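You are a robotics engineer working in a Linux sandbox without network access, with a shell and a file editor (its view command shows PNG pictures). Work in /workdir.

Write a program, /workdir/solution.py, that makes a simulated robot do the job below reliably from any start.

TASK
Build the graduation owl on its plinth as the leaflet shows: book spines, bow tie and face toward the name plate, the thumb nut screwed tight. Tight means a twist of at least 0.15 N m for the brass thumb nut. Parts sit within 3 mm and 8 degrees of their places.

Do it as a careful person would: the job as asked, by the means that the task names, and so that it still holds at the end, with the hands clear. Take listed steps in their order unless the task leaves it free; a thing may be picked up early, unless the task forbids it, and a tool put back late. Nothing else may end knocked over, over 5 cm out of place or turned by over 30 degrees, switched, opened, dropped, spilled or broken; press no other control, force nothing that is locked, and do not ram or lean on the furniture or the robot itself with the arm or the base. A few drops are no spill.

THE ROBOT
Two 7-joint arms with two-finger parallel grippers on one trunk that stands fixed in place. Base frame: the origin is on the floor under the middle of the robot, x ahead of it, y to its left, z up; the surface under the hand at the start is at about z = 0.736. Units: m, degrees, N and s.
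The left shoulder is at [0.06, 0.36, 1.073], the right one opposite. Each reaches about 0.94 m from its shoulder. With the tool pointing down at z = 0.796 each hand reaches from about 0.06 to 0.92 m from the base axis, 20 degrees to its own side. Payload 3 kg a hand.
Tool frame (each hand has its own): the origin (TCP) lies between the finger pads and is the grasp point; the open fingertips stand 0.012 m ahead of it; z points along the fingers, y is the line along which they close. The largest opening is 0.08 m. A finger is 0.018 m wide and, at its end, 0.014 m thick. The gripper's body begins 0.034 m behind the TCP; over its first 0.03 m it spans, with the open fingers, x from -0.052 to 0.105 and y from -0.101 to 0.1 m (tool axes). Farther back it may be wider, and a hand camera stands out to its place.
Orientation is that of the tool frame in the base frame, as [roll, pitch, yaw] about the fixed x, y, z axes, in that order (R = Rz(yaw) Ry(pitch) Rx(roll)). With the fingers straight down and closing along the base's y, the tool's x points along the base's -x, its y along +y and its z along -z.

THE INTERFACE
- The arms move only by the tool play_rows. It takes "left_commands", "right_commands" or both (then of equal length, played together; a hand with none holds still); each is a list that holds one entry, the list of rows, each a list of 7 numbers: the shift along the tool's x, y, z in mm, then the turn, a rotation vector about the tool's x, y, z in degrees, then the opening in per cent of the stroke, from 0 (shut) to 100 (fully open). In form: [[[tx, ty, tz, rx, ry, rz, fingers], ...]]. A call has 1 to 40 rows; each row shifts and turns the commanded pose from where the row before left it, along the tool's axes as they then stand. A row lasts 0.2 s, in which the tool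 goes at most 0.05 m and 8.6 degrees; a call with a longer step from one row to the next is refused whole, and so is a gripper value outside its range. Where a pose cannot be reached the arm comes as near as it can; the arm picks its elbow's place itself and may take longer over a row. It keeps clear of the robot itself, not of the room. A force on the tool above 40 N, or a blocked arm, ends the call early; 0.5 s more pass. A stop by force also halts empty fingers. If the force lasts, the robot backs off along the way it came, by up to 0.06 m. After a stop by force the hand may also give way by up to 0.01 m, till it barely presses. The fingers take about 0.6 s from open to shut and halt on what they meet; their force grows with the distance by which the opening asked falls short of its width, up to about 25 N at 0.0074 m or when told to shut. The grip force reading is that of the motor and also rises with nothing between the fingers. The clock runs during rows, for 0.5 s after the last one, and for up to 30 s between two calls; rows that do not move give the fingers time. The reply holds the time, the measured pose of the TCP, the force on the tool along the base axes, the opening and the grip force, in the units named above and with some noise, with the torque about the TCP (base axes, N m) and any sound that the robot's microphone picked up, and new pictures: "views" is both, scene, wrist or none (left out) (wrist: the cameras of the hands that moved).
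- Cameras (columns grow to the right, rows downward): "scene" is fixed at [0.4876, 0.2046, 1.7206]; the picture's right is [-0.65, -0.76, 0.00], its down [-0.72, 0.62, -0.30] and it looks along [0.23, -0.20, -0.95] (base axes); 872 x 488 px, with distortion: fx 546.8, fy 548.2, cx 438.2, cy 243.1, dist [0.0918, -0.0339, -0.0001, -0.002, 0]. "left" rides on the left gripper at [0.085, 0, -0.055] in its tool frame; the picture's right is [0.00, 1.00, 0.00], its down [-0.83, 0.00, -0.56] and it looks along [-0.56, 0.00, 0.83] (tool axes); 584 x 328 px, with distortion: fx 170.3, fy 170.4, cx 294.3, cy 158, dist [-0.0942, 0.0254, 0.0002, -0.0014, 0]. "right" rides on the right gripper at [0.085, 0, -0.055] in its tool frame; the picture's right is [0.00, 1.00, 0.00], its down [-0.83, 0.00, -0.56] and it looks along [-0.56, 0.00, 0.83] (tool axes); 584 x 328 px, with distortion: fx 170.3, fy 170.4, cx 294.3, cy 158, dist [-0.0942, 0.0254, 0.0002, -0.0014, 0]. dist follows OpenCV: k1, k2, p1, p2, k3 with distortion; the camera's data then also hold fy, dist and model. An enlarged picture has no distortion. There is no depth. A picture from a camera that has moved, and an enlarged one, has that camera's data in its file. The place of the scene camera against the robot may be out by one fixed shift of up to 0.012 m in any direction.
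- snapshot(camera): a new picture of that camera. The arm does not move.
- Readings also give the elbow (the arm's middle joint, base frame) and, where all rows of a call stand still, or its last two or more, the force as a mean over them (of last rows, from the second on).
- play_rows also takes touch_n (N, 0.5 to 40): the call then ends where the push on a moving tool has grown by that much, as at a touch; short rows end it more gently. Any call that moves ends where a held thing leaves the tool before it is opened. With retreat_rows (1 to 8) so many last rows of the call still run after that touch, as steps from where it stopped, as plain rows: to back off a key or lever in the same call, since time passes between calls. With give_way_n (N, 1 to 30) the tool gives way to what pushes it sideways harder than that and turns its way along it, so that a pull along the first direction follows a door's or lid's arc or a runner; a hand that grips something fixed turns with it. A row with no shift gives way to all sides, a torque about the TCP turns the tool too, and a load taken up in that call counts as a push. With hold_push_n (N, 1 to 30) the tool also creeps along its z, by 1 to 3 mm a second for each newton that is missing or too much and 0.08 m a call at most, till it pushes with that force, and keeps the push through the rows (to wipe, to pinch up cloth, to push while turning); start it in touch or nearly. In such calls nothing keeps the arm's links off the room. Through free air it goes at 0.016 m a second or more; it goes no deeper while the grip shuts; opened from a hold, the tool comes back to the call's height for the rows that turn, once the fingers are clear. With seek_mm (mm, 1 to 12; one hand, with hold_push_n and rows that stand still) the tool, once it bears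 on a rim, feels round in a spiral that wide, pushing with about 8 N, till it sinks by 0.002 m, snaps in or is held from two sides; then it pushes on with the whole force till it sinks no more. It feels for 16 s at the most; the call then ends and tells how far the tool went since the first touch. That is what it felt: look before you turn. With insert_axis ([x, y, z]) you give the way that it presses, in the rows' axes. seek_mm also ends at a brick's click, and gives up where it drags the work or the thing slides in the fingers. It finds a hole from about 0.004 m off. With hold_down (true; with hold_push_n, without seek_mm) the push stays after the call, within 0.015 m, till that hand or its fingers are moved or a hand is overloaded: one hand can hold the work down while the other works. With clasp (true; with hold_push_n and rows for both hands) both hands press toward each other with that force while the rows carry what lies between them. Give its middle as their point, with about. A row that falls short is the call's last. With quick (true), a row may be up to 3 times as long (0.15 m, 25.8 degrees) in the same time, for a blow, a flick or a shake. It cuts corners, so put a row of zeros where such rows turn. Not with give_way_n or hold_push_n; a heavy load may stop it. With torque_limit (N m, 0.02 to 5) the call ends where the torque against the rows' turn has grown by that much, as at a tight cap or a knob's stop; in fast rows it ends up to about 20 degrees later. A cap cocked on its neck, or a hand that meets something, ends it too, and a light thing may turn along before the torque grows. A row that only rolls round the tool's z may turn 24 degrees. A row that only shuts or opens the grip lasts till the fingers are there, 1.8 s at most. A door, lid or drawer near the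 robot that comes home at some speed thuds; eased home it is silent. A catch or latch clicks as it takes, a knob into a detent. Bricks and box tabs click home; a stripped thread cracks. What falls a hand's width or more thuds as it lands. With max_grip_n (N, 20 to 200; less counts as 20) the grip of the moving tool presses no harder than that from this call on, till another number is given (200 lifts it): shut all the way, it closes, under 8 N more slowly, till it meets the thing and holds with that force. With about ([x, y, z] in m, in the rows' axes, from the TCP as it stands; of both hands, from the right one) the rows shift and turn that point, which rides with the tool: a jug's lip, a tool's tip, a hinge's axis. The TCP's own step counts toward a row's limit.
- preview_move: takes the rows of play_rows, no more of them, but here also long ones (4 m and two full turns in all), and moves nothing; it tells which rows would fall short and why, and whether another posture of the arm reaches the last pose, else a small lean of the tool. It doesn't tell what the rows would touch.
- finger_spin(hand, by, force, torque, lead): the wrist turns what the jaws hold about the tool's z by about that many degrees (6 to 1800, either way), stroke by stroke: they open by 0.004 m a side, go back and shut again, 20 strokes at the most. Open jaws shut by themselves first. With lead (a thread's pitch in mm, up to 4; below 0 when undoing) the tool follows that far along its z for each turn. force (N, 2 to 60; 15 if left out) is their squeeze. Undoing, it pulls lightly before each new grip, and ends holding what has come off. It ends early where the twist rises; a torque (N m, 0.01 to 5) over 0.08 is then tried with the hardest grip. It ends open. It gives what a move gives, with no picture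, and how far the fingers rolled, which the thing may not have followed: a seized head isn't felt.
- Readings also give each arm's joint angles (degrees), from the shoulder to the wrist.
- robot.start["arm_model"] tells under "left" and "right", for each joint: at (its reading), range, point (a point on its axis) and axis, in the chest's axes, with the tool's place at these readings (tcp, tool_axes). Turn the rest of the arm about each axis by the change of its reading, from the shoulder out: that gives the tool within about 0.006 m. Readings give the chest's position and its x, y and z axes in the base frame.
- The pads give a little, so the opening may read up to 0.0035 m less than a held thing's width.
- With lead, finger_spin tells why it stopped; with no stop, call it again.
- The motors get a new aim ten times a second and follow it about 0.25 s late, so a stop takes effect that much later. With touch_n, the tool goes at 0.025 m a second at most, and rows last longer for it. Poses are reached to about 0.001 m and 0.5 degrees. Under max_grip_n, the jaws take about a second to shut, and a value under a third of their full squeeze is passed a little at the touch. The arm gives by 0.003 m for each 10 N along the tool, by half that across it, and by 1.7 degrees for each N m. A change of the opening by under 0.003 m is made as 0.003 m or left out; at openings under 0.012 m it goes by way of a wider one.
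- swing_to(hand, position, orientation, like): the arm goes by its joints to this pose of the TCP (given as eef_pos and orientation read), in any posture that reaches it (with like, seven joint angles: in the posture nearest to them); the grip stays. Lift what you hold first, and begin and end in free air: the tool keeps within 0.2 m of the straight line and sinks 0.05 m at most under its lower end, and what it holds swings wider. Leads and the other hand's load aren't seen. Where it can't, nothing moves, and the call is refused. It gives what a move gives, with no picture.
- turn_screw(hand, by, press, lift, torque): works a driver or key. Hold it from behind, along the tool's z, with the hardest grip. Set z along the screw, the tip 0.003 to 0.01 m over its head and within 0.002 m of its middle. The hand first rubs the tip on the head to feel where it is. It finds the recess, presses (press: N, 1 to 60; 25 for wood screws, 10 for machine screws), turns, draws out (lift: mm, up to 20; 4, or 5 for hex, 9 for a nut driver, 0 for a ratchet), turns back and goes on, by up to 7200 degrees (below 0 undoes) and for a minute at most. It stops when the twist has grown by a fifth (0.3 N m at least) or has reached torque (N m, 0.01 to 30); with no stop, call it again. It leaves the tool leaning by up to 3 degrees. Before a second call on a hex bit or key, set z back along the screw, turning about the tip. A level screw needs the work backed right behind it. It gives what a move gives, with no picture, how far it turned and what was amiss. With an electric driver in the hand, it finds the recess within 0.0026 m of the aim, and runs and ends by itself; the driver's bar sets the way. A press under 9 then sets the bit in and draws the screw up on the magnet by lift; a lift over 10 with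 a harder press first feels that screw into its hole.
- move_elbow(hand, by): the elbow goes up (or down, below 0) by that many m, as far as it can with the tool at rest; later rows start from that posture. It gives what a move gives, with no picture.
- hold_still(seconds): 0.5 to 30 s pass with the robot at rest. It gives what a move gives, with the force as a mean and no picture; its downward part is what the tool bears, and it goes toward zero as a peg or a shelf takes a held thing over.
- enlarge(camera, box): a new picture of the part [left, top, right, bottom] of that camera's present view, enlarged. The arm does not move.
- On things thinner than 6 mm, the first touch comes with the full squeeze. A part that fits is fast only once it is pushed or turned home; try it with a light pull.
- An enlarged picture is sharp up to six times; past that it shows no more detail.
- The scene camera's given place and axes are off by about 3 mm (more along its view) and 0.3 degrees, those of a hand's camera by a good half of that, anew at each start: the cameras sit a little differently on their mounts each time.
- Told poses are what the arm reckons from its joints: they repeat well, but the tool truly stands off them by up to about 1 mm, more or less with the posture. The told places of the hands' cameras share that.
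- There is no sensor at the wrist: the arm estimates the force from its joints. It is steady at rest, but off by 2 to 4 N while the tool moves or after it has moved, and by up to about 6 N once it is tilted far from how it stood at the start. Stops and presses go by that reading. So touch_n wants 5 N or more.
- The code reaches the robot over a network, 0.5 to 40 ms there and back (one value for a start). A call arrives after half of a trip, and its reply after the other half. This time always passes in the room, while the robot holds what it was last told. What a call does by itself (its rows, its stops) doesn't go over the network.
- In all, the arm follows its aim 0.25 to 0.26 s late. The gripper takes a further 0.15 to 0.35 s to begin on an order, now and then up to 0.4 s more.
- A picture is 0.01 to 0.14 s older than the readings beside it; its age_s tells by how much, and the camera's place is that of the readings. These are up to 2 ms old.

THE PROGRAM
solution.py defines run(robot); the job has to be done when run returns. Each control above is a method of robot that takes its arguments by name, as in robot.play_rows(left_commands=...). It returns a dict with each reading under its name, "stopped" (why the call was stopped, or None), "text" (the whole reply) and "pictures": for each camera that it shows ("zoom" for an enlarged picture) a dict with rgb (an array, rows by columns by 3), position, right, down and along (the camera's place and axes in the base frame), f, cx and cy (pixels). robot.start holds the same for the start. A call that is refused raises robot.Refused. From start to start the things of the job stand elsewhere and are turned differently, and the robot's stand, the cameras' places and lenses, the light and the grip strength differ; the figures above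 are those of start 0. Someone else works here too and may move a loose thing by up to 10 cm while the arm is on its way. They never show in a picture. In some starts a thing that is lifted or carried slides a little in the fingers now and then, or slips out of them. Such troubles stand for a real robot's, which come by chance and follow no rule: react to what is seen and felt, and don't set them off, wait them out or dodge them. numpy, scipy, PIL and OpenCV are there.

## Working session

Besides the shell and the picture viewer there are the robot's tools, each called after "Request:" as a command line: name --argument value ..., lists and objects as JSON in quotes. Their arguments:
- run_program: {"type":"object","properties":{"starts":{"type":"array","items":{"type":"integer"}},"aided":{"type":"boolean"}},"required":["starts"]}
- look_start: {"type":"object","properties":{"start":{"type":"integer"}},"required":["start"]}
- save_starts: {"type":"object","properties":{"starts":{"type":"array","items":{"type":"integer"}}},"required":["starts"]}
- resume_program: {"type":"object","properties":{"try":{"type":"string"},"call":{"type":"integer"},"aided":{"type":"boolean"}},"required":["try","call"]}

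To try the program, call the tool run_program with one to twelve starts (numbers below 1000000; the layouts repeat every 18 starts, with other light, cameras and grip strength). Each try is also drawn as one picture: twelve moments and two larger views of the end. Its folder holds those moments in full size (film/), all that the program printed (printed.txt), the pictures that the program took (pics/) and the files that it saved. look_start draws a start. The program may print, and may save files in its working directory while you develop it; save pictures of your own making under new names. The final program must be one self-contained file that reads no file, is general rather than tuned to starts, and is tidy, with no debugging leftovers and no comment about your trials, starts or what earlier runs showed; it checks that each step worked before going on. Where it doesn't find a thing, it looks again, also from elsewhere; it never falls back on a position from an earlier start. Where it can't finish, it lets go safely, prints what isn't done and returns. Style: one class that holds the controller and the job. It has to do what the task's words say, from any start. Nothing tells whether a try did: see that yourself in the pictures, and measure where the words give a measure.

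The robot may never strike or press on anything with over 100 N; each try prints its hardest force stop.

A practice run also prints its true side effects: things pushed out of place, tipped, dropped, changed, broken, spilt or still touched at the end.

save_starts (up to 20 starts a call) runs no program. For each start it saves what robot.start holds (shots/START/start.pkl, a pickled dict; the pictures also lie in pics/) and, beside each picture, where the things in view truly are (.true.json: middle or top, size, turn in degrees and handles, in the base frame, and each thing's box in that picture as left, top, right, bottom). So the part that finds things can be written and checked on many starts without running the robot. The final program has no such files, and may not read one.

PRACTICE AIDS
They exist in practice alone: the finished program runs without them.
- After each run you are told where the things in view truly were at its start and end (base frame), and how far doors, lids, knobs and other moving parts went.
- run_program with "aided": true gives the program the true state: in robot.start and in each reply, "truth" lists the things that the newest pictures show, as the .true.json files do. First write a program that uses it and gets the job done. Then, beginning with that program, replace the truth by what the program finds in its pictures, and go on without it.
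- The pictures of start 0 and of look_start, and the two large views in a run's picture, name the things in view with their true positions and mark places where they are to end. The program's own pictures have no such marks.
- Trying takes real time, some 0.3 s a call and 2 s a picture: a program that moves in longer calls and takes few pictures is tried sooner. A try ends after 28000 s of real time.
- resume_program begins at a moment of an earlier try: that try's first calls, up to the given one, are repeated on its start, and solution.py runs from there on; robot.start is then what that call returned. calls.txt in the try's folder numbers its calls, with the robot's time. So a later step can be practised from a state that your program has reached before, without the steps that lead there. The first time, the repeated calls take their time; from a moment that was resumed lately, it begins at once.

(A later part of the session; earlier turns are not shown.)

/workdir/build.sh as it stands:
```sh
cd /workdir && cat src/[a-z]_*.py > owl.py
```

Request:
run_program --starts '[6036,6037,6038,6039,6040,6041,6042,6043,6044,6045,6046,6047]'

```text
start 6036: the program ran to its end; ended at 1480 s after 692 calls; force stops 0; side effects: none; picture: runs/079_start6036/film.png
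truly, at the start (base frame, m): owl plinth middle [0.743, 0.069, 0.833], turned -89.0 degrees; red wooden book middle [0.704, 0.21, 0.742], turned 59.0 degrees; green wooden book middle [0.769, 0.335, 0.742], turned -118.0 degrees; blue wooden book middle [0.833, -0.032, 0.742], turned 75.0 degrees; owl body middle [0.595, 0.237, 0.76], turned -15.0 degrees; owl wing middle [0.709, -0.102, 0.757], turned 144.0 degrees; owl wing middle [0.578, -0.15, 0.758], turned 70.0 degrees; bow tie collar middle [0.729, -0.214, 0.74], turned -115.0 degrees; owl head middle [0.832, 0.194, 0.754], turned 180.0 degrees; mortarboard middle [0.684, -0.136, 0.742], turned -117.0 degrees; gold tassel middle [0.633, -0.029, 0.77], turned -89.0 degrees; brass thumb nut middle [0.646, 0.129, 0.742], turned 75.0 degrees; crayon box middle [0.559, -0.302, 0.747], turned -96.0 degrees; raisin box middle [0.555, -0.397, 0.747], turned -93.0 degrees; wing stand middle [0.597, -0.029, 0.763], turned -89.0 degrees; sticker box middle [0.551, -0.492, 0.747], turned -90.0 degrees
truly, at the end (base frame, m): owl plinth middle [0.745, 0.069, 0.833], turned -101.0 degrees; red wooden book middle [0.745, 0.068, 0.756], turned -101.0 degrees; green wooden book middle [0.746, 0.069, 0.772], turned -101.0 degrees; blue wooden book middle [0.745, 0.069, 0.788], turned -101.0 degrees; owl body middle [0.746, 0.069, 0.822], turned -102.0 degrees; owl wing middle [0.751, 0.093, 0.828], turned 78.0 degrees; owl wing middle [0.74, 0.045, 0.828], turned -103.0 degrees; bow tie collar middle [0.738, 0.07, 0.854], turned -104.0 degrees; owl head middle [0.743, 0.069, 0.88], turned -105.0 degrees; mortarboard middle [0.745, 0.069, 0.908], turned -16.0 degrees; gold tassel middle [0.734, 0.051, 0.906], turned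 -122.0 degrees; brass thumb nut middle [0.745, 0.069, 0.93], turned 0.0 degrees; raisin box middle [0.555, -0.397, 0.747], turned -93.0 degrees; crayon box middle [0.559, -0.302, 0.747], turned -96.0 degrees; sticker box middle [0.551, -0.492, 0.747], turned -90.0 degrees
Trouble: the second wing is not where it was.
Trouble: the head has slipped out of the hand.
The owl is built and its nut is tight.

start 6037: the program ran to its end; ended at 1500 s after 743 calls; force stops 0; side effects: none; picture: runs/079_start6037/film.png
truly, at the start (base frame, m): owl plinth middle [0.787, 0.098, 0.846], turned -81.0 degrees; red wooden book middle [0.583, 0.224, 0.756], turned -3.0 degrees; green wooden book middle [0.617, 0.383, 0.756], turned 69.0 degrees; blue wooden book middle [0.623, 0.112, 0.756], turned -72.0 degrees; owl body middle [0.807, 0.403, 0.774], turned -129.0 degrees; owl wing middle [0.678, 0.195, 0.771], turned 84.0 degrees; owl wing middle [0.689, 0.147, 0.771], turned -49.0 degrees; bow tie collar middle [0.621, -0.177, 0.754], turned 37.0 degrees; owl head middle [0.789, 0.256, 0.768], turned 43.0 degrees; mortarboard middle [0.787, -0.137, 0.756], turned 35.0 degrees; gold tassel middle [0.739, -0.023, 0.784], turned -79.0 degrees; brass thumb nut middle [0.562, -0.06, 0.755], turned -22.0 degrees; crayon box middle [0.618, -0.261, 0.761], turned -86.0 degrees; wing stand middle [0.704, -0.029, 0.777], turned -79.0 degrees; raisin box middle [0.629, -0.355, 0.761], turned -83.0 degrees
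truly, at the end (base frame, m): owl plinth middle [0.657, 0.082, 0.846], turned 122.0 degrees; red wooden book middle [0.657, 0.082, 0.77], turned 121.0 degrees; green wooden book middle [0.657, 0.082, 0.786], turned 121.0 degrees; blue wooden book middle [0.657, 0.082, 0.802], turned 121.0 degrees; owl body middle [0.657, 0.082, 0.836], turned 121.0 degrees; owl wing middle [0.67, 0.061, 0.841], turned -58.0 degrees; owl wing middle [0.644, 0.103, 0.841], turned 121.0 degrees; bow tie collar middle [0.663, 0.086, 0.868], turned 121.0 degrees; owl head middle [0.659, 0.084, 0.894], turned 120.0 degrees; mortarboard middle [0.657, 0.082, 0.922], turned 120.0 degrees; gold tassel middle [0.653, 0.103, 0.919], turned 101.0 degrees; brass thumb nut middle [0.657, 0.082, 0.943], turned -97.0 degrees; raisin box middle [0.629, -0.355, 0.761], turned -83.0 degrees; crayon box middle [0.618, -0.261, 0.761], turned -86.0 degrees; sticker box middle [0.64, -0.449, 0.761], turned -80.0 degrees
Trouble: the tassel has turned in the hand.
The owl is built and its nut is tight.

start 6038: the program ran to its end; ended at 1639 s after 926 calls; force stops 0; side effects: none; picture: runs/079_start6038/film.png
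truly, at the start (base frame, m): owl plinth middle [0.779, 0.119, 0.848], turned -11.0 degrees; red wooden book middle [0.859, 0.408, 0.758], turned -110.0 degrees; green wooden book middle [0.709, 0.239, 0.758], turned -125.0 degrees; blue wooden book middle [0.589, 0.114, 0.758], turned 71.0 degrees; owl body middle [0.666, 0.359, 0.776], turned -101.0 degrees; owl wing middle [0.668, 0.085, 0.773], turned -88.0 degrees; owl wing middle [0.746, -0.073, 0.773], turned 175.0 degrees; bow tie collar middle [0.799, 0.008, 0.756], turned -72.0 degrees; owl head middle [0.878, 0.241, 0.77], turned -25.0 degrees; mortarboard middle [0.764, -0.113, 0.758], turned -49.0 degrees; gold tassel middle [0.668, -0.012, 0.786], turned -97.0 degrees; brass thumb nut middle [0.862, 0.03, 0.757], turned 44.0 degrees; crayon box middle [0.581, -0.217, 0.763], turned -96.0 degrees; raisin box middle [0.577, -0.312, 0.763], turned -93.0 degrees; sticker box middle [0.572, -0.407, 0.763], turned -90.0 degrees; wing stand middle [0.634, -0.006, 0.779], turned -97.0 degrees
truly, at the end (base frame, m): owl plinth middle [0.698, 0.277, 0.848], turned -110.0 degrees; red wooden book middle [0.698, 0.277, 0.772], turned -111.0 degrees; green wooden book middle [0.699, 0.277, 0.788], turned -110.0 degrees; blue wooden book middle [0.698, 0.277, 0.804], turned -111.0 degrees; owl body middle [0.698, 0.277, 0.838], turned -111.0 degrees; owl wing middle [0.69, 0.254, 0.843], turned -111.0 degrees; owl wing middle [0.707, 0.301, 0.843], turned 69.0 degrees; bow tie collar middle [0.691, 0.28, 0.869], turned -111.0 degrees; owl head middle [0.695, 0.278, 0.895], turned -111.0 degrees; mortarboard middle [0.698, 0.277, 0.923], turned 69.0 degrees; gold tassel middle [0.686, 0.26, 0.921], turned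 -127.0 degrees; brass thumb nut middle [0.698, 0.277, 0.945], turned 119.0 degrees; sticker box middle [0.572, -0.407, 0.763], turned -90.0 degrees; raisin box middle [0.577, -0.312, 0.763], turned -93.0 degrees; crayon box middle [0.581, -0.217, 0.763], turned -96.0 degrees
Trouble: the head has slipped out of the hand.
Trouble: the nut has slipped out of the hand.
Trouble: the nut has slipped out of the hand.
The owl is built and its nut is tight.

start 6039: the program ran to its end; ended at 1615 s after 885 calls; force stops 0; side effects: none; picture: runs/079_start6039/film.png
truly, at the start (base frame, m): owl plinth middle [0.8, 0.178, 0.841], turned -136.0 degrees; red wooden book middle [0.554, 0.433, 0.75], turned 12.0 degrees; green wooden book middle [0.713, 0.283, 0.75], turned -176.0 degrees; blue wooden book middle [0.582, 0.283, 0.75], turned -82.0 degrees; owl body middle [0.666, 0.517, 0.768], turned -21.0 degrees; owl wing middle [0.669, 0.356, 0.766], turned 24.0 degrees; owl wing middle [0.774, 0.37, 0.766], turned -49.0 degrees; bow tie collar middle [0.616, 0.169, 0.748], turned 61.0 degrees; owl head middle [0.697, 0.432, 0.762], turned -3.0 degrees; mortarboard middle [0.763, 0.032, 0.75], turned 169.0 degrees; gold tassel middle [0.669, 0.067, 0.778], turned -96.0 degrees; brass thumb nut middle [0.669, -0.037, 0.75], turned -47.0 degrees; crayon box middle [0.601, -0.157, 0.755], turned -86.0 degrees; wing stand middle [0.635, 0.072, 0.771], turned -96.0 degrees; raisin box middle [0.612, -0.251, 0.755], turned -83.0 degrees
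truly, at the end (base frame, m): owl plinth middle [0.729, 0.195, 0.841], turned -92.0 degrees; red wooden book middle [0.729, 0.195, 0.764], turned -91.0 degrees; green wooden book middle [0.729, 0.195, 0.78], turned -91.0 degrees; blue wooden book middle [0.729, 0.195, 0.796], turned -91.0 degrees; owl body middle [0.729, 0.195, 0.83], turned -91.0 degrees; owl wing middle [0.729, 0.17, 0.836], turned -91.0 degrees; owl wing middle [0.73, 0.22, 0.836], turned 89.0 degrees; bow tie collar middle [0.722, 0.195, 0.862], turned -92.0 degrees; owl head middle [0.726, 0.195, 0.888], turned -97.0 degrees; mortarboard middle [0.729, 0.195, 0.916], turned -97.0 degrees; gold tassel middle [0.721, 0.176, 0.914], turned -113.0 degrees; brass thumb nut middle [0.729, 0.195, 0.937], turned 21.0 degrees; sticker box middle [0.623, -0.345, 0.755], turned -80.0 degrees; raisin box middle [0.612, -0.251, 0.755], turned -83.0 degrees; crayon box middle [0.601, -0.157, 0.755], turned -86.0 degrees
Trouble: the body has slipped out of the hand.
Trouble: the mortarboard does not go onto the plinth.
Trouble: the nut has slipped out of the hand.
The owl is built and its nut is tight.

start 6040: the program ran to its end; ended at 1735 s after 866 calls; force stops 0; side effects: none; picture: runs/079_start6040/film.png
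truly, at the start (base frame, m): owl plinth middle [0.585, 0.225, 0.841], turned 124.0 degrees; red wooden book middle [0.712, 0.18, 0.75], turned -90.0 degrees; green wooden book middle [0.611, 0.376, 0.75], turned 163.0 degrees; blue wooden book middle [0.796, 0.079, 0.75], turned -115.0 degrees; owl body middle [0.758, 0.358, 0.768], turned 98.0 degrees; owl wing middle [0.841, -0.026, 0.766], turned 39.0 degrees; owl wing middle [0.748, 0.266, 0.766], turned 31.0 degrees; bow tie collar middle [0.885, -0.155, 0.748], turned -72.0 degrees; owl head middle [0.803, 0.181, 0.762], turned 76.0 degrees; mortarboard middle [0.726, -0.126, 0.75], turned -115.0 degrees; gold tassel middle [0.686, -0.021, 0.778], turned -85.0 degrees; brass thumb nut middle [0.598, -0.105, 0.75], turned 78.0 degrees; wing stand middle [0.651, -0.023, 0.771], turned -85.0 degrees; crayon box middle [0.583, -0.245, 0.755], turned -92.0 degrees; raisin box middle [0.585, -0.34, 0.755], turned -89.0 degrees; folded yellow t-shirt middle [0.855, -0.331, 0.777], turned -88.0 degrees
truly, at the end (base frame, m): owl plinth middle [0.589, 0.231, 0.841], turned 87.0 degrees; red wooden book middle [0.589, 0.231, 0.764], turned 87.0 degrees; green wooden book middle [0.589, 0.231, 0.78], turned 87.0 degrees; blue wooden book middle [0.589, 0.231, 0.796], turned 87.0 degrees; owl body middle [0.589, 0.231, 0.83], turned 87.0 degrees; owl wing middle [0.591, 0.256, 0.836], turned 87.0 degrees; owl wing middle [0.588, 0.206, 0.836], turned -93.0 degrees; bow tie collar middle [0.596, 0.23, 0.862], turned 86.0 degrees; owl head middle [0.592, 0.231, 0.888], turned 85.0 degrees; mortarboard middle [0.589, 0.231, 0.916], turned -95.0 degrees; gold tassel middle [0.597, 0.25, 0.914], turned 68.0 degrees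; brass thumb nut middle [0.589, 0.231, 0.938], turned -152.0 degrees; raisin box middle [0.585, -0.34, 0.755], turned -89.0 degrees; sticker box middle [0.587, -0.435, 0.755], turned -86.0 degrees; crayon box middle [0.583, -0.245, 0.755], turned -92.0 degrees
Trouble: the nut has slipped out of the hand.
Trouble: the left hand did not get there (out of reach).
The owl is built and its nut is tight.

start 6041: the program ran to its end; ended at 1257 s after 604 calls; force stops 0; side effects: none; picture: runs/079_start6041/film.png
truly, at the start (base frame, m): owl plinth middle [0.643, -0.081, 0.843], turned 179.0 degrees; red wooden book middle [0.638, 0.092, 0.752], turned 120.0 degrees; green wooden book middle [0.622, 0.241, 0.752], turned -30.0 degrees; blue wooden book middle [0.901, 0.217, 0.752], turned -174.0 degrees; owl body middle [0.749, 0.214, 0.77], turned -100.0 degrees; owl wing middle [0.603, -0.245, 0.768], turned -171.0 degrees; owl wing middle [0.759, 0.031, 0.768], turned -106.0 degrees; bow tie collar middle [0.594, -0.341, 0.75], turned -97.0 degrees; owl head middle [0.805, -0.054, 0.764], turned -124.0 degrees; mortarboard middle [0.849, -0.302, 0.752], turned 167.0 degrees; gold tassel middle [0.704, -0.182, 0.78], turned -91.0 degrees; brass thumb nut middle [0.796, -0.189, 0.752], turned 130.0 degrees; wing stand middle [0.669, -0.18, 0.773], turned -91.0 degrees; crayon box middle [0.588, -0.408, 0.757], turned -95.0 degrees; raisin box middle [0.585, -0.503, 0.757], turned -92.0 degrees
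truly, at the end (base frame, m): owl plinth middle [0.658, 0.086, 0.843], turned -46.0 degrees; red wooden book middle [0.658, 0.086, 0.766], turned -46.0 degrees; green wooden book middle [0.658, 0.086, 0.782], turned -46.0 degrees; blue wooden book middle [0.658, 0.086, 0.798], turned -46.0 degrees; owl body middle [0.658, 0.086, 0.832], turned -47.0 degrees; owl wing middle [0.641, 0.104, 0.838], turned 133.0 degrees; owl wing middle [0.675, 0.068, 0.838], turned -46.0 degrees; bow tie collar middle [0.652, 0.081, 0.864], turned -47.0 degrees; owl head middle [0.656, 0.084, 0.89], turned -47.0 degrees; mortarboard middle [0.658, 0.086, 0.918], turned -137.0 degrees; gold tassel middle [0.666, 0.067, 0.916], turned -66.0 degrees; brass thumb nut middle [0.658, 0.086, 0.939], turned 62.0 degrees; crayon box middle [0.588, -0.408, 0.757], turned -95.0 degrees; raisin box middle [0.585, -0.503, 0.757], turned -92.0 degrees; sticker box middle [0.582, -0.598, 0.757], turned -89.0 degrees; wing stand middle [0.67, -0.181, 0.773], turned -91.0 degrees
The owl is built and its nut is tight.

start 6042: the program ran to its end; ended at 1189 s after 539 calls; force stops 1, the hardest at 40 N; side effects: none; picture: runs/079_start6042/film.png
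truly, at the start (base frame, m): owl plinth middle [0.7, 0.294, 0.848], turned -151.0 degrees; red wooden book middle [0.802, 0.497, 0.758], turned 100.0 degrees; green wooden book middle [0.662, 0.513, 0.758], turned -171.0 degrees; blue wooden book middle [0.683, 0.412, 0.758], turned 141.0 degrees; owl body middle [0.578, 0.423, 0.776], turned 81.0 degrees; owl wing middle [0.607, 0.057, 0.773], turned -92.0 degrees; owl wing middle [0.762, 0.01, 0.773], turned -85.0 degrees; bow tie collar middle [0.9, 0.148, 0.756], turned -128.0 degrees; owl head middle [0.883, 0.238, 0.77], turned 5.0 degrees; mortarboard middle [0.689, 0.004, 0.758], turned -47.0 degrees; gold tassel middle [0.797, 0.172, 0.786], turned -81.0 degrees; brass thumb nut middle [0.67, 0.097, 0.757], turned -90.0 degrees; crayon box middle [0.66, -0.159, 0.763], turned -86.0 degrees; raisin box middle [0.671, -0.253, 0.763], turned -83.0 degrees; wing stand middle [0.762, 0.168, 0.779], turned -81.0 degrees
truly, at the end (base frame, m): owl plinth middle [0.618, 0.351, 0.848], turned 11.0 degrees; red wooden book middle [0.619, 0.351, 0.772], turned 11.0 degrees; green wooden book middle [0.618, 0.351, 0.788], turned 11.0 degrees; blue wooden book middle [0.619, 0.351, 0.804], turned 11.0 degrees; owl body middle [0.618, 0.351, 0.838], turned 11.0 degrees; owl wing middle [0.643, 0.356, 0.843], turned 11.0 degrees; owl wing middle [0.594, 0.346, 0.843], turned -169.0 degrees; bow tie collar middle [0.62, 0.343, 0.87], turned 6.0 degrees; owl head middle [0.619, 0.348, 0.895], turned 7.0 degrees; mortarboard middle [0.618, 0.351, 0.923], turned -83.0 degrees; gold tassel middle [0.639, 0.347, 0.921], turned -9.0 degrees; brass thumb nut middle [0.618, 0.351, 0.945], turned 72.0 degrees; sticker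 box middle [0.682, -0.347, 0.763], turned -80.0 degrees; raisin box middle [0.671, -0.253, 0.763], turned -83.0 degrees; crayon box middle [0.66, -0.159, 0.763], turned -86.0 degrees
The owl is built and its nut is tight.

start 6043: the program ran to its end; ended at 1532 s after 752 calls; force stops 0; side effects: none; picture: runs/079_start6043/film.png
truly, at the start (base frame, m): owl plinth middle [0.751, 0.084, 0.84], turned -13.0 degrees; red wooden book middle [0.689, 0.24, 0.75], turned -160.0 degrees; green wooden book middle [0.901, 0.39, 0.75], turned 120.0 degrees; blue wooden book middle [0.622, 0.387, 0.75], turned 32.0 degrees; owl body middle [0.723, 0.338, 0.768], turned 166.0 degrees; owl wing middle [0.861, -0.146, 0.765], turned -51.0 degrees; owl wing middle [0.804, -0.069, 0.765], turned -129.0 degrees; bow tie collar middle [0.623, 0.105, 0.748], turned -75.0 degrees; owl head middle [0.816, 0.202, 0.762], turned 154.0 degrees; mortarboard middle [0.726, -0.147, 0.75], turned 30.0 degrees; gold tassel middle [0.753, -0.033, 0.778], turned -93.0 degrees; brass thumb nut middle [0.854, 0.067, 0.749], turned 101.0 degrees; crayon box middle [0.602, -0.254, 0.755], turned -94.0 degrees; raisin box middle [0.601, -0.349, 0.755], turned -91.0 degrees; sticker box middle [0.599, -0.444, 0.755], turned -88.0 degrees; wing stand middle [0.718, -0.03, 0.771], turned -93.0 degrees
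truly, at the end (base frame, m): owl plinth middle [0.646, 0.309, 0.84], turned 132.0 degrees; red wooden book middle [0.647, 0.309, 0.764], turned 132.0 degrees; green wooden book middle [0.646, 0.309, 0.78], turned 133.0 degrees; blue wooden book middle [0.646, 0.309, 0.796], turned 132.0 degrees; owl body middle [0.647, 0.309, 0.83], turned 131.0 degrees; owl wing middle [0.63, 0.328, 0.835], turned 132.0 degrees; owl wing middle [0.663, 0.29, 0.835], turned -49.0 degrees; bow tie collar middle [0.652, 0.315, 0.862], turned 132.0 degrees; owl head middle [0.649, 0.311, 0.888], turned 129.0 degrees; mortarboard middle [0.647, 0.309, 0.915], turned -51.0 degrees; gold tassel middle [0.64, 0.329, 0.913], turned 111.0 degrees; brass thumb nut middle [0.646, 0.309, 0.937], turned 31.0 degrees; raisin box middle [0.601, -0.349, 0.755], turned -91.0 degrees; sticker box middle [0.599, -0.444, 0.755], turned -88.0 degrees; crayon box middle [0.602, -0.254, 0.755], turned -94.0 degrees
Trouble: the mortarboard is not where it was.
The owl is built and its nut is tight.

start 6044: the program ran to its end; ended at 1295 s after 638 calls; force stops 0; side effects: none; picture: runs/079_start6044/film.png
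truly, at the start (base frame, m): owl plinth middle [0.722, 0.256, 0.834], turned 31.0 degrees; red wooden book middle [0.588, 0.158, 0.743], turned 143.0 degrees; green wooden book middle [0.656, 0.395, 0.743], turned 99.0 degrees; blue wooden book middle [0.866, 0.066, 0.743], turned -123.0 degrees; owl body middle [0.879, 0.385, 0.761], turned 76.0 degrees; owl wing middle [0.805, -0.113, 0.759], turned -170.0 degrees; owl wing middle [0.613, 0.304, 0.759], turned -7.0 degrees; bow tie collar middle [0.601, 0.023, 0.741], turned -147.0 degrees; owl head middle [0.775, 0.407, 0.755], turned -38.0 degrees; mortarboard middle [0.634, -0.141, 0.743], turned -107.0 degrees; gold tassel middle [0.766, 0.053, 0.771], turned -79.0 degrees; brass thumb nut middle [0.681, 0.16, 0.743], turned -173.0 degrees; crayon box middle [0.603, -0.272, 0.748], turned -92.0 degrees; raisin box middle [0.604, -0.367, 0.748], turned -89.0 degrees; wing stand middle [0.731, 0.047, 0.764], turned -79.0 degrees; sticker box middle [0.605, -0.462, 0.748], turned -86.0 degrees
truly, at the end (base frame, m): owl plinth middle [0.778, 0.183, 0.834], turned -170.0 degrees; red wooden book middle [0.778, 0.183, 0.757], turned -170.0 degrees; green wooden book middle [0.779, 0.183, 0.773], turned -169.0 degrees; blue wooden book middle [0.778, 0.184, 0.789], turned -170.0 degrees; owl body middle [0.779, 0.184, 0.823], turned -171.0 degrees; owl wing middle [0.754, 0.179, 0.829], turned -171.0 degrees; owl wing middle [0.803, 0.188, 0.829], turned 9.0 degrees; bow tie collar middle [0.777, 0.191, 0.855], turned -171.0 degrees; owl head middle [0.778, 0.186, 0.881], turned -172.0 degrees; mortarboard middle [0.779, 0.183, 0.909], turned -83.0 degrees; gold tassel middle [0.758, 0.187, 0.907], turned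 170.0 degrees; brass thumb nut middle [0.778, 0.183, 0.931], turned 29.0 degrees; raisin box middle [0.604, -0.367, 0.748], turned -89.0 degrees; sticker box middle [0.605, -0.462, 0.748], turned -86.0 degrees; crayon box middle [0.603, -0.272, 0.748], turned -92.0 degrees
The owl is built and its nut is tight.

start 6045: the program ran to its end; ended at 1006 s after 890 calls; force stops 0; side effects: none; picture: runs/079_start6045/film.png
truly, at the start (base frame, m): owl plinth middle [0.753, 0.027, 0.832], turned -147.0 degrees; red wooden book middle [0.645, 0.177, 0.742], turned -172.0 degrees; green wooden book middle [0.639, 0.282, 0.742], turned -122.0 degrees; blue wooden book middle [0.818, 0.184, 0.742], turned 12.0 degrees; owl body middle [0.752, 0.274, 0.76], turned 25.0 degrees; owl wing middle [0.601, -0.109, 0.757], turned -25.0 degrees; owl wing middle [0.625, -0.23, 0.757], turned -178.0 degrees; bow tie collar middle [0.616, 0.074, 0.74], turned -124.0 degrees; owl head middle [0.93, 0.254, 0.754], turned -130.0 degrees; mortarboard middle [0.838, -0.24, 0.742], turned -97.0 degrees; gold tassel middle [0.778, -0.122, 0.77], turned -91.0 degrees; brass thumb nut middle [0.873, -0.118, 0.742], turned 107.0 degrees; crayon box middle [0.636, -0.365, 0.747], turned -89.0 degrees; wing stand middle [0.743, -0.121, 0.763], turned -91.0 degrees; raisin box middle [0.642, -0.46, 0.747], turned -86.0 degrees; sticker box middle [0.649, -0.554, 0.747], turned -83.0 degrees
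truly, at the end (base frame, m): owl plinth middle [0.756, 0.026, 0.832], turned -90.0 degrees; red wooden book middle [0.757, 0.026, 0.756], turned -90.0 degrees; green wooden book middle [0.757, 0.027, 0.772], turned -90.0 degrees; blue wooden book middle [0.756, 0.026, 0.788], turned -90.0 degrees; owl body middle [0.757, 0.026, 0.822], turned -90.0 degrees; owl wing middle [0.757, 0.051, 0.828], turned 89.0 degrees; owl wing middle [0.757, 0.001, 0.828], turned -90.0 degrees; bow tie collar middle [0.749, 0.026, 0.854], turned -90.0 degrees; owl head middle [0.753, 0.027, 0.88], turned -89.0 degrees; mortarboard middle [0.757, 0.026, 0.908], turned -90.0 degrees; gold tassel middle [0.75, 0.006, 0.906], turned -107.0 degrees; brass thumb nut middle [0.865, -0.04, 0.742], turned 108.0 degrees; crayon box middle [0.636, -0.365, 0.747], turned -89.0 degrees; raisin box middle [0.642, -0.46, 0.747], turned -86.0 degrees; sticker box middle [0.649, -0.554, 0.747], turned -83.0 degrees
Trouble: the nut is not where it was.
Trouble: no grip is free on the nut.
Trouble: no grip is free on the nut.
Trouble: no grip is free on the nut.
Trouble: no grip is free on the nut.
Trouble: no grip is free on the nut.
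Trouble: no grip is free on the nut.
Trouble: no grip is free on the nut.
Trouble: no grip is free on the nut.
Trouble: no grip is free on the nut.
Trouble: no grip is free on the nut.
Trouble: no grip is free on the nut.
Not done: nut.

start 6046: the program ran to its end; ended at 1430 s after 724 calls; force stops 0; side effects: none; picture: runs/079_start6046/film.png
truly, at the start (base frame, m): owl plinth middle [0.786, -0.029, 0.838], turned 178.0 degrees; red wooden book middle [0.697, 0.114, 0.748], turned -149.0 degrees; green wooden book middle [0.669, 0.241, 0.748], turned -164.0 degrees; blue wooden book middle [0.821, 0.137, 0.748], turned -79.0 degrees; owl body middle [0.907, 0.248, 0.766], turned -100.0 degrees; owl wing middle [0.89, -0.053, 0.763], turned 3.0 degrees; owl wing middle [0.672, -0.282, 0.763], turned 70.0 degrees; bow tie collar middle [0.603, -0.309, 0.746], turned -171.0 degrees; owl head middle [0.834, -0.185, 0.76], turned 163.0 degrees; mortarboard middle [0.844, -0.305, 0.748], turned -19.0 degrees; gold tassel middle [0.73, -0.175, 0.776], turned -127.0 degrees; brass thumb nut middle [0.664, -0.041, 0.747], turned 40.0 degrees; crayon box middle [0.573, -0.398, 0.753], turned -99.0 degrees; wing stand middle [0.702, -0.153, 0.769], turned -127.0 degrees; raisin box middle [0.563, -0.493, 0.753], turned -96.0 degrees
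truly, at the end (base frame, m): owl plinth middle [0.744, 0.035, 0.838], turned -155.0 degrees; red wooden book middle [0.744, 0.035, 0.762], turned -155.0 degrees; green wooden book middle [0.744, 0.035, 0.778], turned -155.0 degrees; blue wooden book middle [0.744, 0.035, 0.793], turned -155.0 degrees; owl body middle [0.744, 0.035, 0.827], turned -155.0 degrees; owl wing middle [0.767, 0.046, 0.833], turned 25.0 degrees; owl wing middle [0.722, 0.025, 0.833], turned -155.0 degrees; bow tie collar middle [0.741, 0.042, 0.859], turned -156.0 degrees; owl head middle [0.743, 0.038, 0.885], turned -157.0 degrees; mortarboard middle [0.744, 0.035, 0.913], turned -67.0 degrees; gold tassel middle [0.724, 0.032, 0.911], turned -172.0 degrees; brass thumb nut middle [0.744, 0.035, 0.935], turned -143.0 degrees; crayon box middle [0.573, -0.398, 0.753], turned -99.0 degrees; raisin box middle [0.563, -0.493, 0.753], turned -96.0 degrees; sticker box middle [0.553, -0.587, 0.753], turned -93.0 degrees
The owl is built and its nut is tight.

start 6047: the program ran to its end; ended at 1305 s after 675 calls; force stops 0; side effects: none; picture: runs/079_start6047/film.png
truly, at the start (base frame, m): owl plinth middle [0.757, 0.046, 0.829], turned 3.0 degrees; red wooden book middle [0.656, 0.177, 0.739], turned 115.0 degrees; green wooden book middle [0.584, 0.395, 0.739], turned 129.0 degrees; blue wooden book middle [0.659, 0.29, 0.739], turned -178.0 degrees; owl body middle [0.752, 0.36, 0.757], turned -58.0 degrees; owl wing middle [0.664, 0.027, 0.737], turned 133.0 degrees; owl wing middle [0.839, -0.031, 0.754], turned 112.0 degrees; bow tie collar middle [0.799, -0.188, 0.737], turned -132.0 degrees; owl head middle [0.79, 0.159, 0.751], turned -97.0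 degrees; mortarboard middle [0.616, 0.077, 0.739], turned 167.0 degrees; gold tassel middle [0.694, -0.069, 0.767], turned -92.0 degrees; brass thumb nut middle [0.769, -0.077, 0.738], turned 99.0 degrees; wing stand middle [0.659, -0.067, 0.76], turned -92.0 degrees; crayon box middle [0.575, -0.287, 0.744], turned -92.0 degrees; raisin box middle [0.576, -0.382, 0.744], turned -89.0 degrees; folded yellow t-shirt middle [0.846, -0.375, 0.766], turned -88.0 degrees
truly, at the end (base frame, m): owl plinth middle [0.667, -0.182, 0.829], turned -111.0 degrees; red wooden book middle [0.666, -0.182, 0.753], turned -111.0 degrees; green wooden book middle [0.667, -0.182, 0.769], turned -111.0 degrees; blue wooden book middle [0.666, -0.182, 0.785], turned -111.0 degrees; owl body middle [0.666, -0.182, 0.819], turned -112.0 degrees; owl wing middle [0.657, -0.205, 0.824], turned -112.0 degrees; owl wing middle [0.675, -0.159, 0.824], turned 69.0 degrees; bow tie collar middle [0.66, -0.179, 0.851], turned -113.0 degrees; owl head middle [0.664, -0.181, 0.877], turned -113.0 degrees; mortarboard middle [0.667, -0.182, 0.905], turned 67.0 degrees; gold tassel middle [0.653, -0.198, 0.902], turned -131.0 degrees; brass thumb nut middle [0.667, -0.182, 0.926], turned 159.0 degrees; raisin box middle [0.576, -0.382, 0.744], turned -89.0 degrees; crayon box middle [0.575, -0.287, 0.744], turned -92.0 degrees; sticker box middle [0.577, -0.477, 0.744], turned -86.0 degrees
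Trouble: the head has turned in the hand.
The owl is built and its nut is tight.
```

View /workdir/runs/079_start6045/film.png

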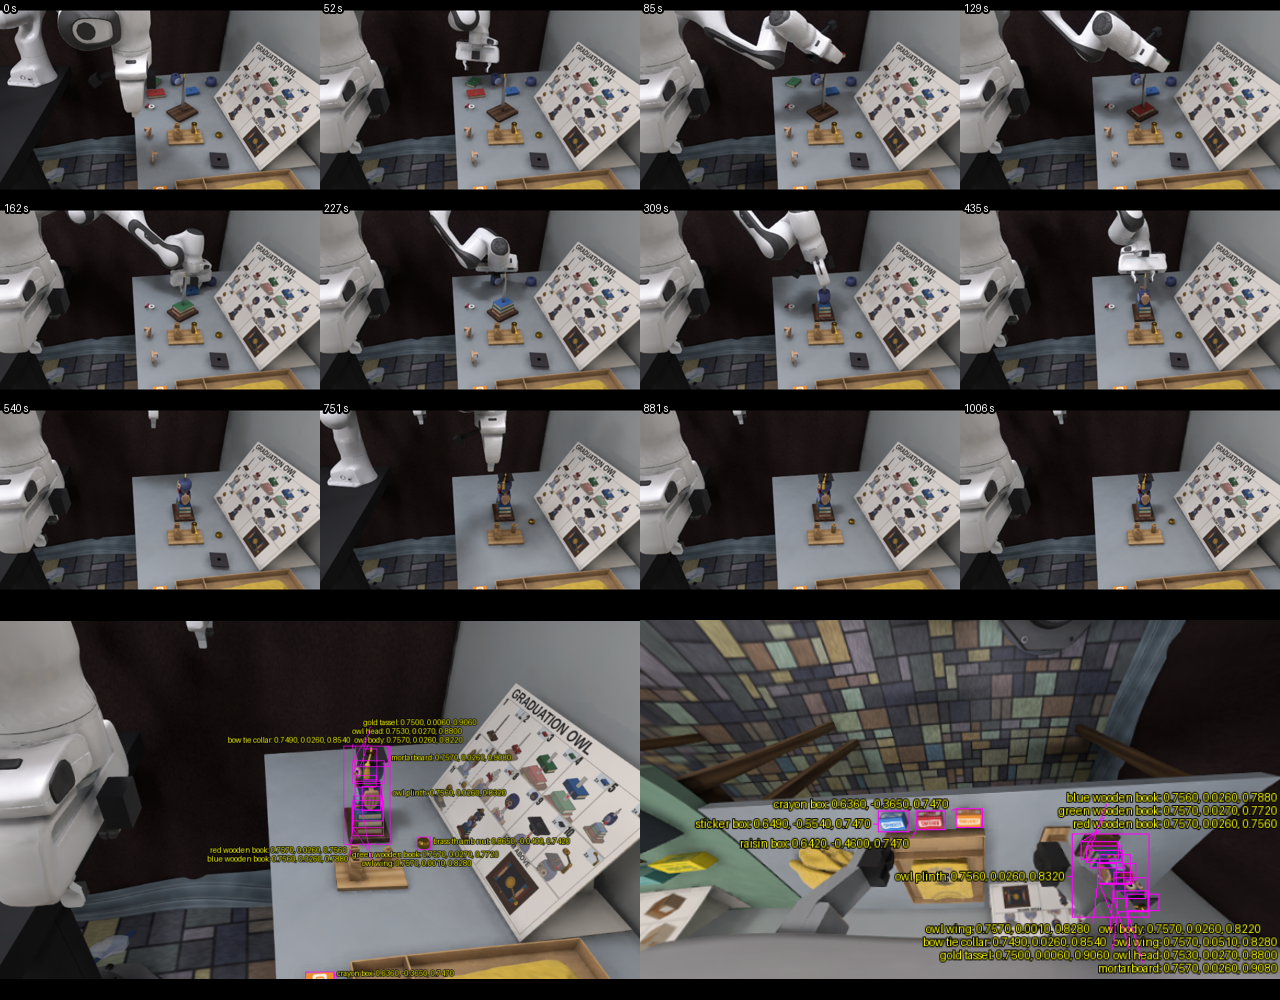

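```bash
cd /workdir; python3 - <<'E'
L=[l.split() for l in open('runs/079_start6042/calls.txt')]
t=[float(l[1]) for l in L]
print(' '.join(f'{l[0]}:{l[3][:2]}{t[i]-t[i-1]:.1f}' for i,l in enumerate(L) if i>len(L)-125))
E
cat tmp/devsol.py; cat tmp/ed.py; cat tmp/case.py | head -40
```

```text
416:sn0.0 417:en0.1 418:pl5.1 419:pl1.7 420:pl1.4 421:pl0.9 422:pl1.5 423:pl1.0 424:pl0.9 425:pl1.0 426:pl0.9 427:pl0.9 428:pl2.6 429:pl0.7 430:sn0.1 431:en0.0 432:pl4.8 433:pl1.7 434:pl1.3 435:pl0.9 436:pl2.0 437:sn0.0 438:en0.1 439:pl5.2 440:pl1.7 441:pl1.3 442:pl1.0 443:pl1.3 444:pl0.9 445:pl1.0 446:pl0.9 447:pl1.0 448:pl1.1 449:pl1.7 450:pl0.8 451:sn0.0 452:en0.0 453:pl5.4 454:pl1.8 455:pl1.3 456:pl0.9 457:pl1.6 458:pl0.9 459:pl1.0 460:pl0.9 461:pl0.9 462:pl1.0 463:pl1.9 464:pl0.8 465:sn0.0 466:en0.1 467:pl5.6 468:pl1.7 469:pl1.4 470:pl0.9 471:pl1.5 472:pl1.0 473:pl0.9 474:pl0.9 475:pl1.0 476:pl0.9 477:pl2.4 478:pl0.7 479:sn0.1 480:en0.0 481:pl5.3 482:pl1.7 483:pl1.3 484:pl1.0 485:pl1.5 486:pl0.9 487:pl1.0 488:pl0.9 489:pl0.9 490:pl1.0 491:pl2.1 492:pl0.8 493:sn0.0 494:en0.1 495:pl5.5 496:pl1.7 497:pl1.3 498:pl0.9 499:pl1.6 500:pl0.9 501:pl0.9 502:pl1.0 503:pl0.9 504:pl1.0 505:pl2.1 506:pl0.7 507:sn0.1 508:en0.1 509:pl5.8 510:pl1.7 511:pl1.4 512:pl0.9 513:pl1.7 514:pl1.0 515:pl0.9 516:pl0.9 517:pl1.0 518:pl0.9 519:pl2.2 520:pl0.7 521:sn0.1 522:en0.0 523:pl4.6 524:pl1.7 525:pl1.3 526:pl1.0 527:pl1.5 528:pl1.0 529:pl0.9 530:pl0.9 531:pl1.0 532:pl0.9 533:pl2.0 534:pl0.7 535:sn0.0 536:en0.1 537:pl3.9 538:en0.0 539:pl3.3
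import sys; sys.path.insert(0,'/workdir')
from dev import run
import os
os.chdir('/workdir/src')
def sub(f,a,b):
    s=open(f).read(); assert a in s,(f,a); open(f,'w').write(s.replace(a,b))
def between(f,a,b,new):
    s=open(f).read(); i=s.index(a); j=s.index(b,i+1) if b else len(s); open(f,'w').write(s[:i]+new+s[j:])
def build(): os.system('sh /workdir/build.sh')
from data import *
import glob
def load(run):
    d=glob.glob(f'/workdir/runs/{run}*')[0]
    D=pickle.load(open(d+'/cases.pkl','rb'));D['by']={c['k']:c for c in D['cases']}
    import json
    D['raw']={}
    for f in sorted(glob.glob(d+'/pics/*zoom.json')):
        j=json.load(open(f));D['raw'].setdefault(round(j['f']),[]).append(dict(j,file=f[:-4]+'png'))
    D['whole']=[dict(json.load(open(f)),file=f[:-4]+'png') for h in HANDS for f in sorted(glob.glob(d+f'/pics/*{h}.json'))]
    return D
def pic(j): return dict(j,rgb=cv2.imread(j['file'])[...,::-1].copy())
def num(j): return int(j['file'].split('/')[-1].split('_')[0])
def pano(D,v):
    Zs={num(j):j for L in D['raw'].values() for j in L};sharp=v['f']==360
    L=[j for j in D['whole'] if norm(v['position']-j['position'])<.006 and norm(v['axes'][2]-j['along'])<.0002 and (not sharp or all(num(j)-k in Zs for k in range(1,7)))]
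    if L: j=L[0];return panorama(pic(j),[pic(Zs[num(j)-k]) for k in range(1,7) if sharp])
def raw(D,v):
    L=[j for k in(-1,0,1) for j in D['raw'].get(round(v['f'])+k,[]) if norm(v['centre']-(j['cx'],j['cy']))<.3 and norm(v['position']-j['position'])<.006 and norm(v['axes'][2]-j['along'])<.0003]
    return min(L,key=lambda j:norm(v['axes'][2]-j['along'])+norm(v['axes'][0]-j['right'])) if L else None
def views(D,c):
    out=[]
    for i in c['views']:
        v=dict(D['views'][i]);v['rgb']=cv2.imdecode(v['rgb'],1).astype(np.float32)/160;v['maps']={}
        v['screens']=[(shape(*[solid('any',q*1000,0) for q in f]),p) for f,p in v['screens']]
        j=raw(D,v)
        if j: v['rgb']=make_view(dict(j,rgb=unclipped(cv2.imread(j['file'])[...,::-1])),tint=v['tint']).rgb;v['file']=j['file']
        if v['size'][0] in(1404,663) and (p:=pano(D,v)): v['rgb']=make_view(p,tint=v['tint']).rgb
        v['palette']=GLARE if v['palette'][0,1]>10 else PALETTE
        out.append(Record(**v))
    return out
def others(c,*but): return [(SHAPES[n],p) for n,p in c['known'].items() if n!=c['name'] and n not in but]
def builder(c,left=.33):
    st=pickle.load(open('/workdir/shots/0/start.pkl','rb'))
    b=OwlBuilder(Record(start=st,Refused=KeyError));b.reading=dict(st);b.known=dict(c['known']);b.built=dict(c['built']);b.held=c['held'] and Record(**c['held'])
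    for h in HANDS:
        a=b.arms[h];a.picture=st['pictures'][h];cam=np.eye(4);cam[:3]=np.transpose([a.picture[k] for k in ("right","down","along","position")]);a.mount=inv(b.tool(h))@cam
        b.reading[h+'_eef_pos']=c['tools'][h][:3,3];b.reading[h+'_orientation']=Rotation.from_matrix(c['tools'][h][:3,:3]).as_euler('xyz',degrees=True);a.aim=b.tool(h)
    if b.held: b.reading[b.held.hand+'_opening']=b.held.width/1000;b.arms[b.held.hand].jaws=0
    b.table=Record(z=c['z'],left=left,bare=(GRID[...,0]>.52)&(GRID[...,0]<.95)&(abs(GRID[...,1])<.33))
```

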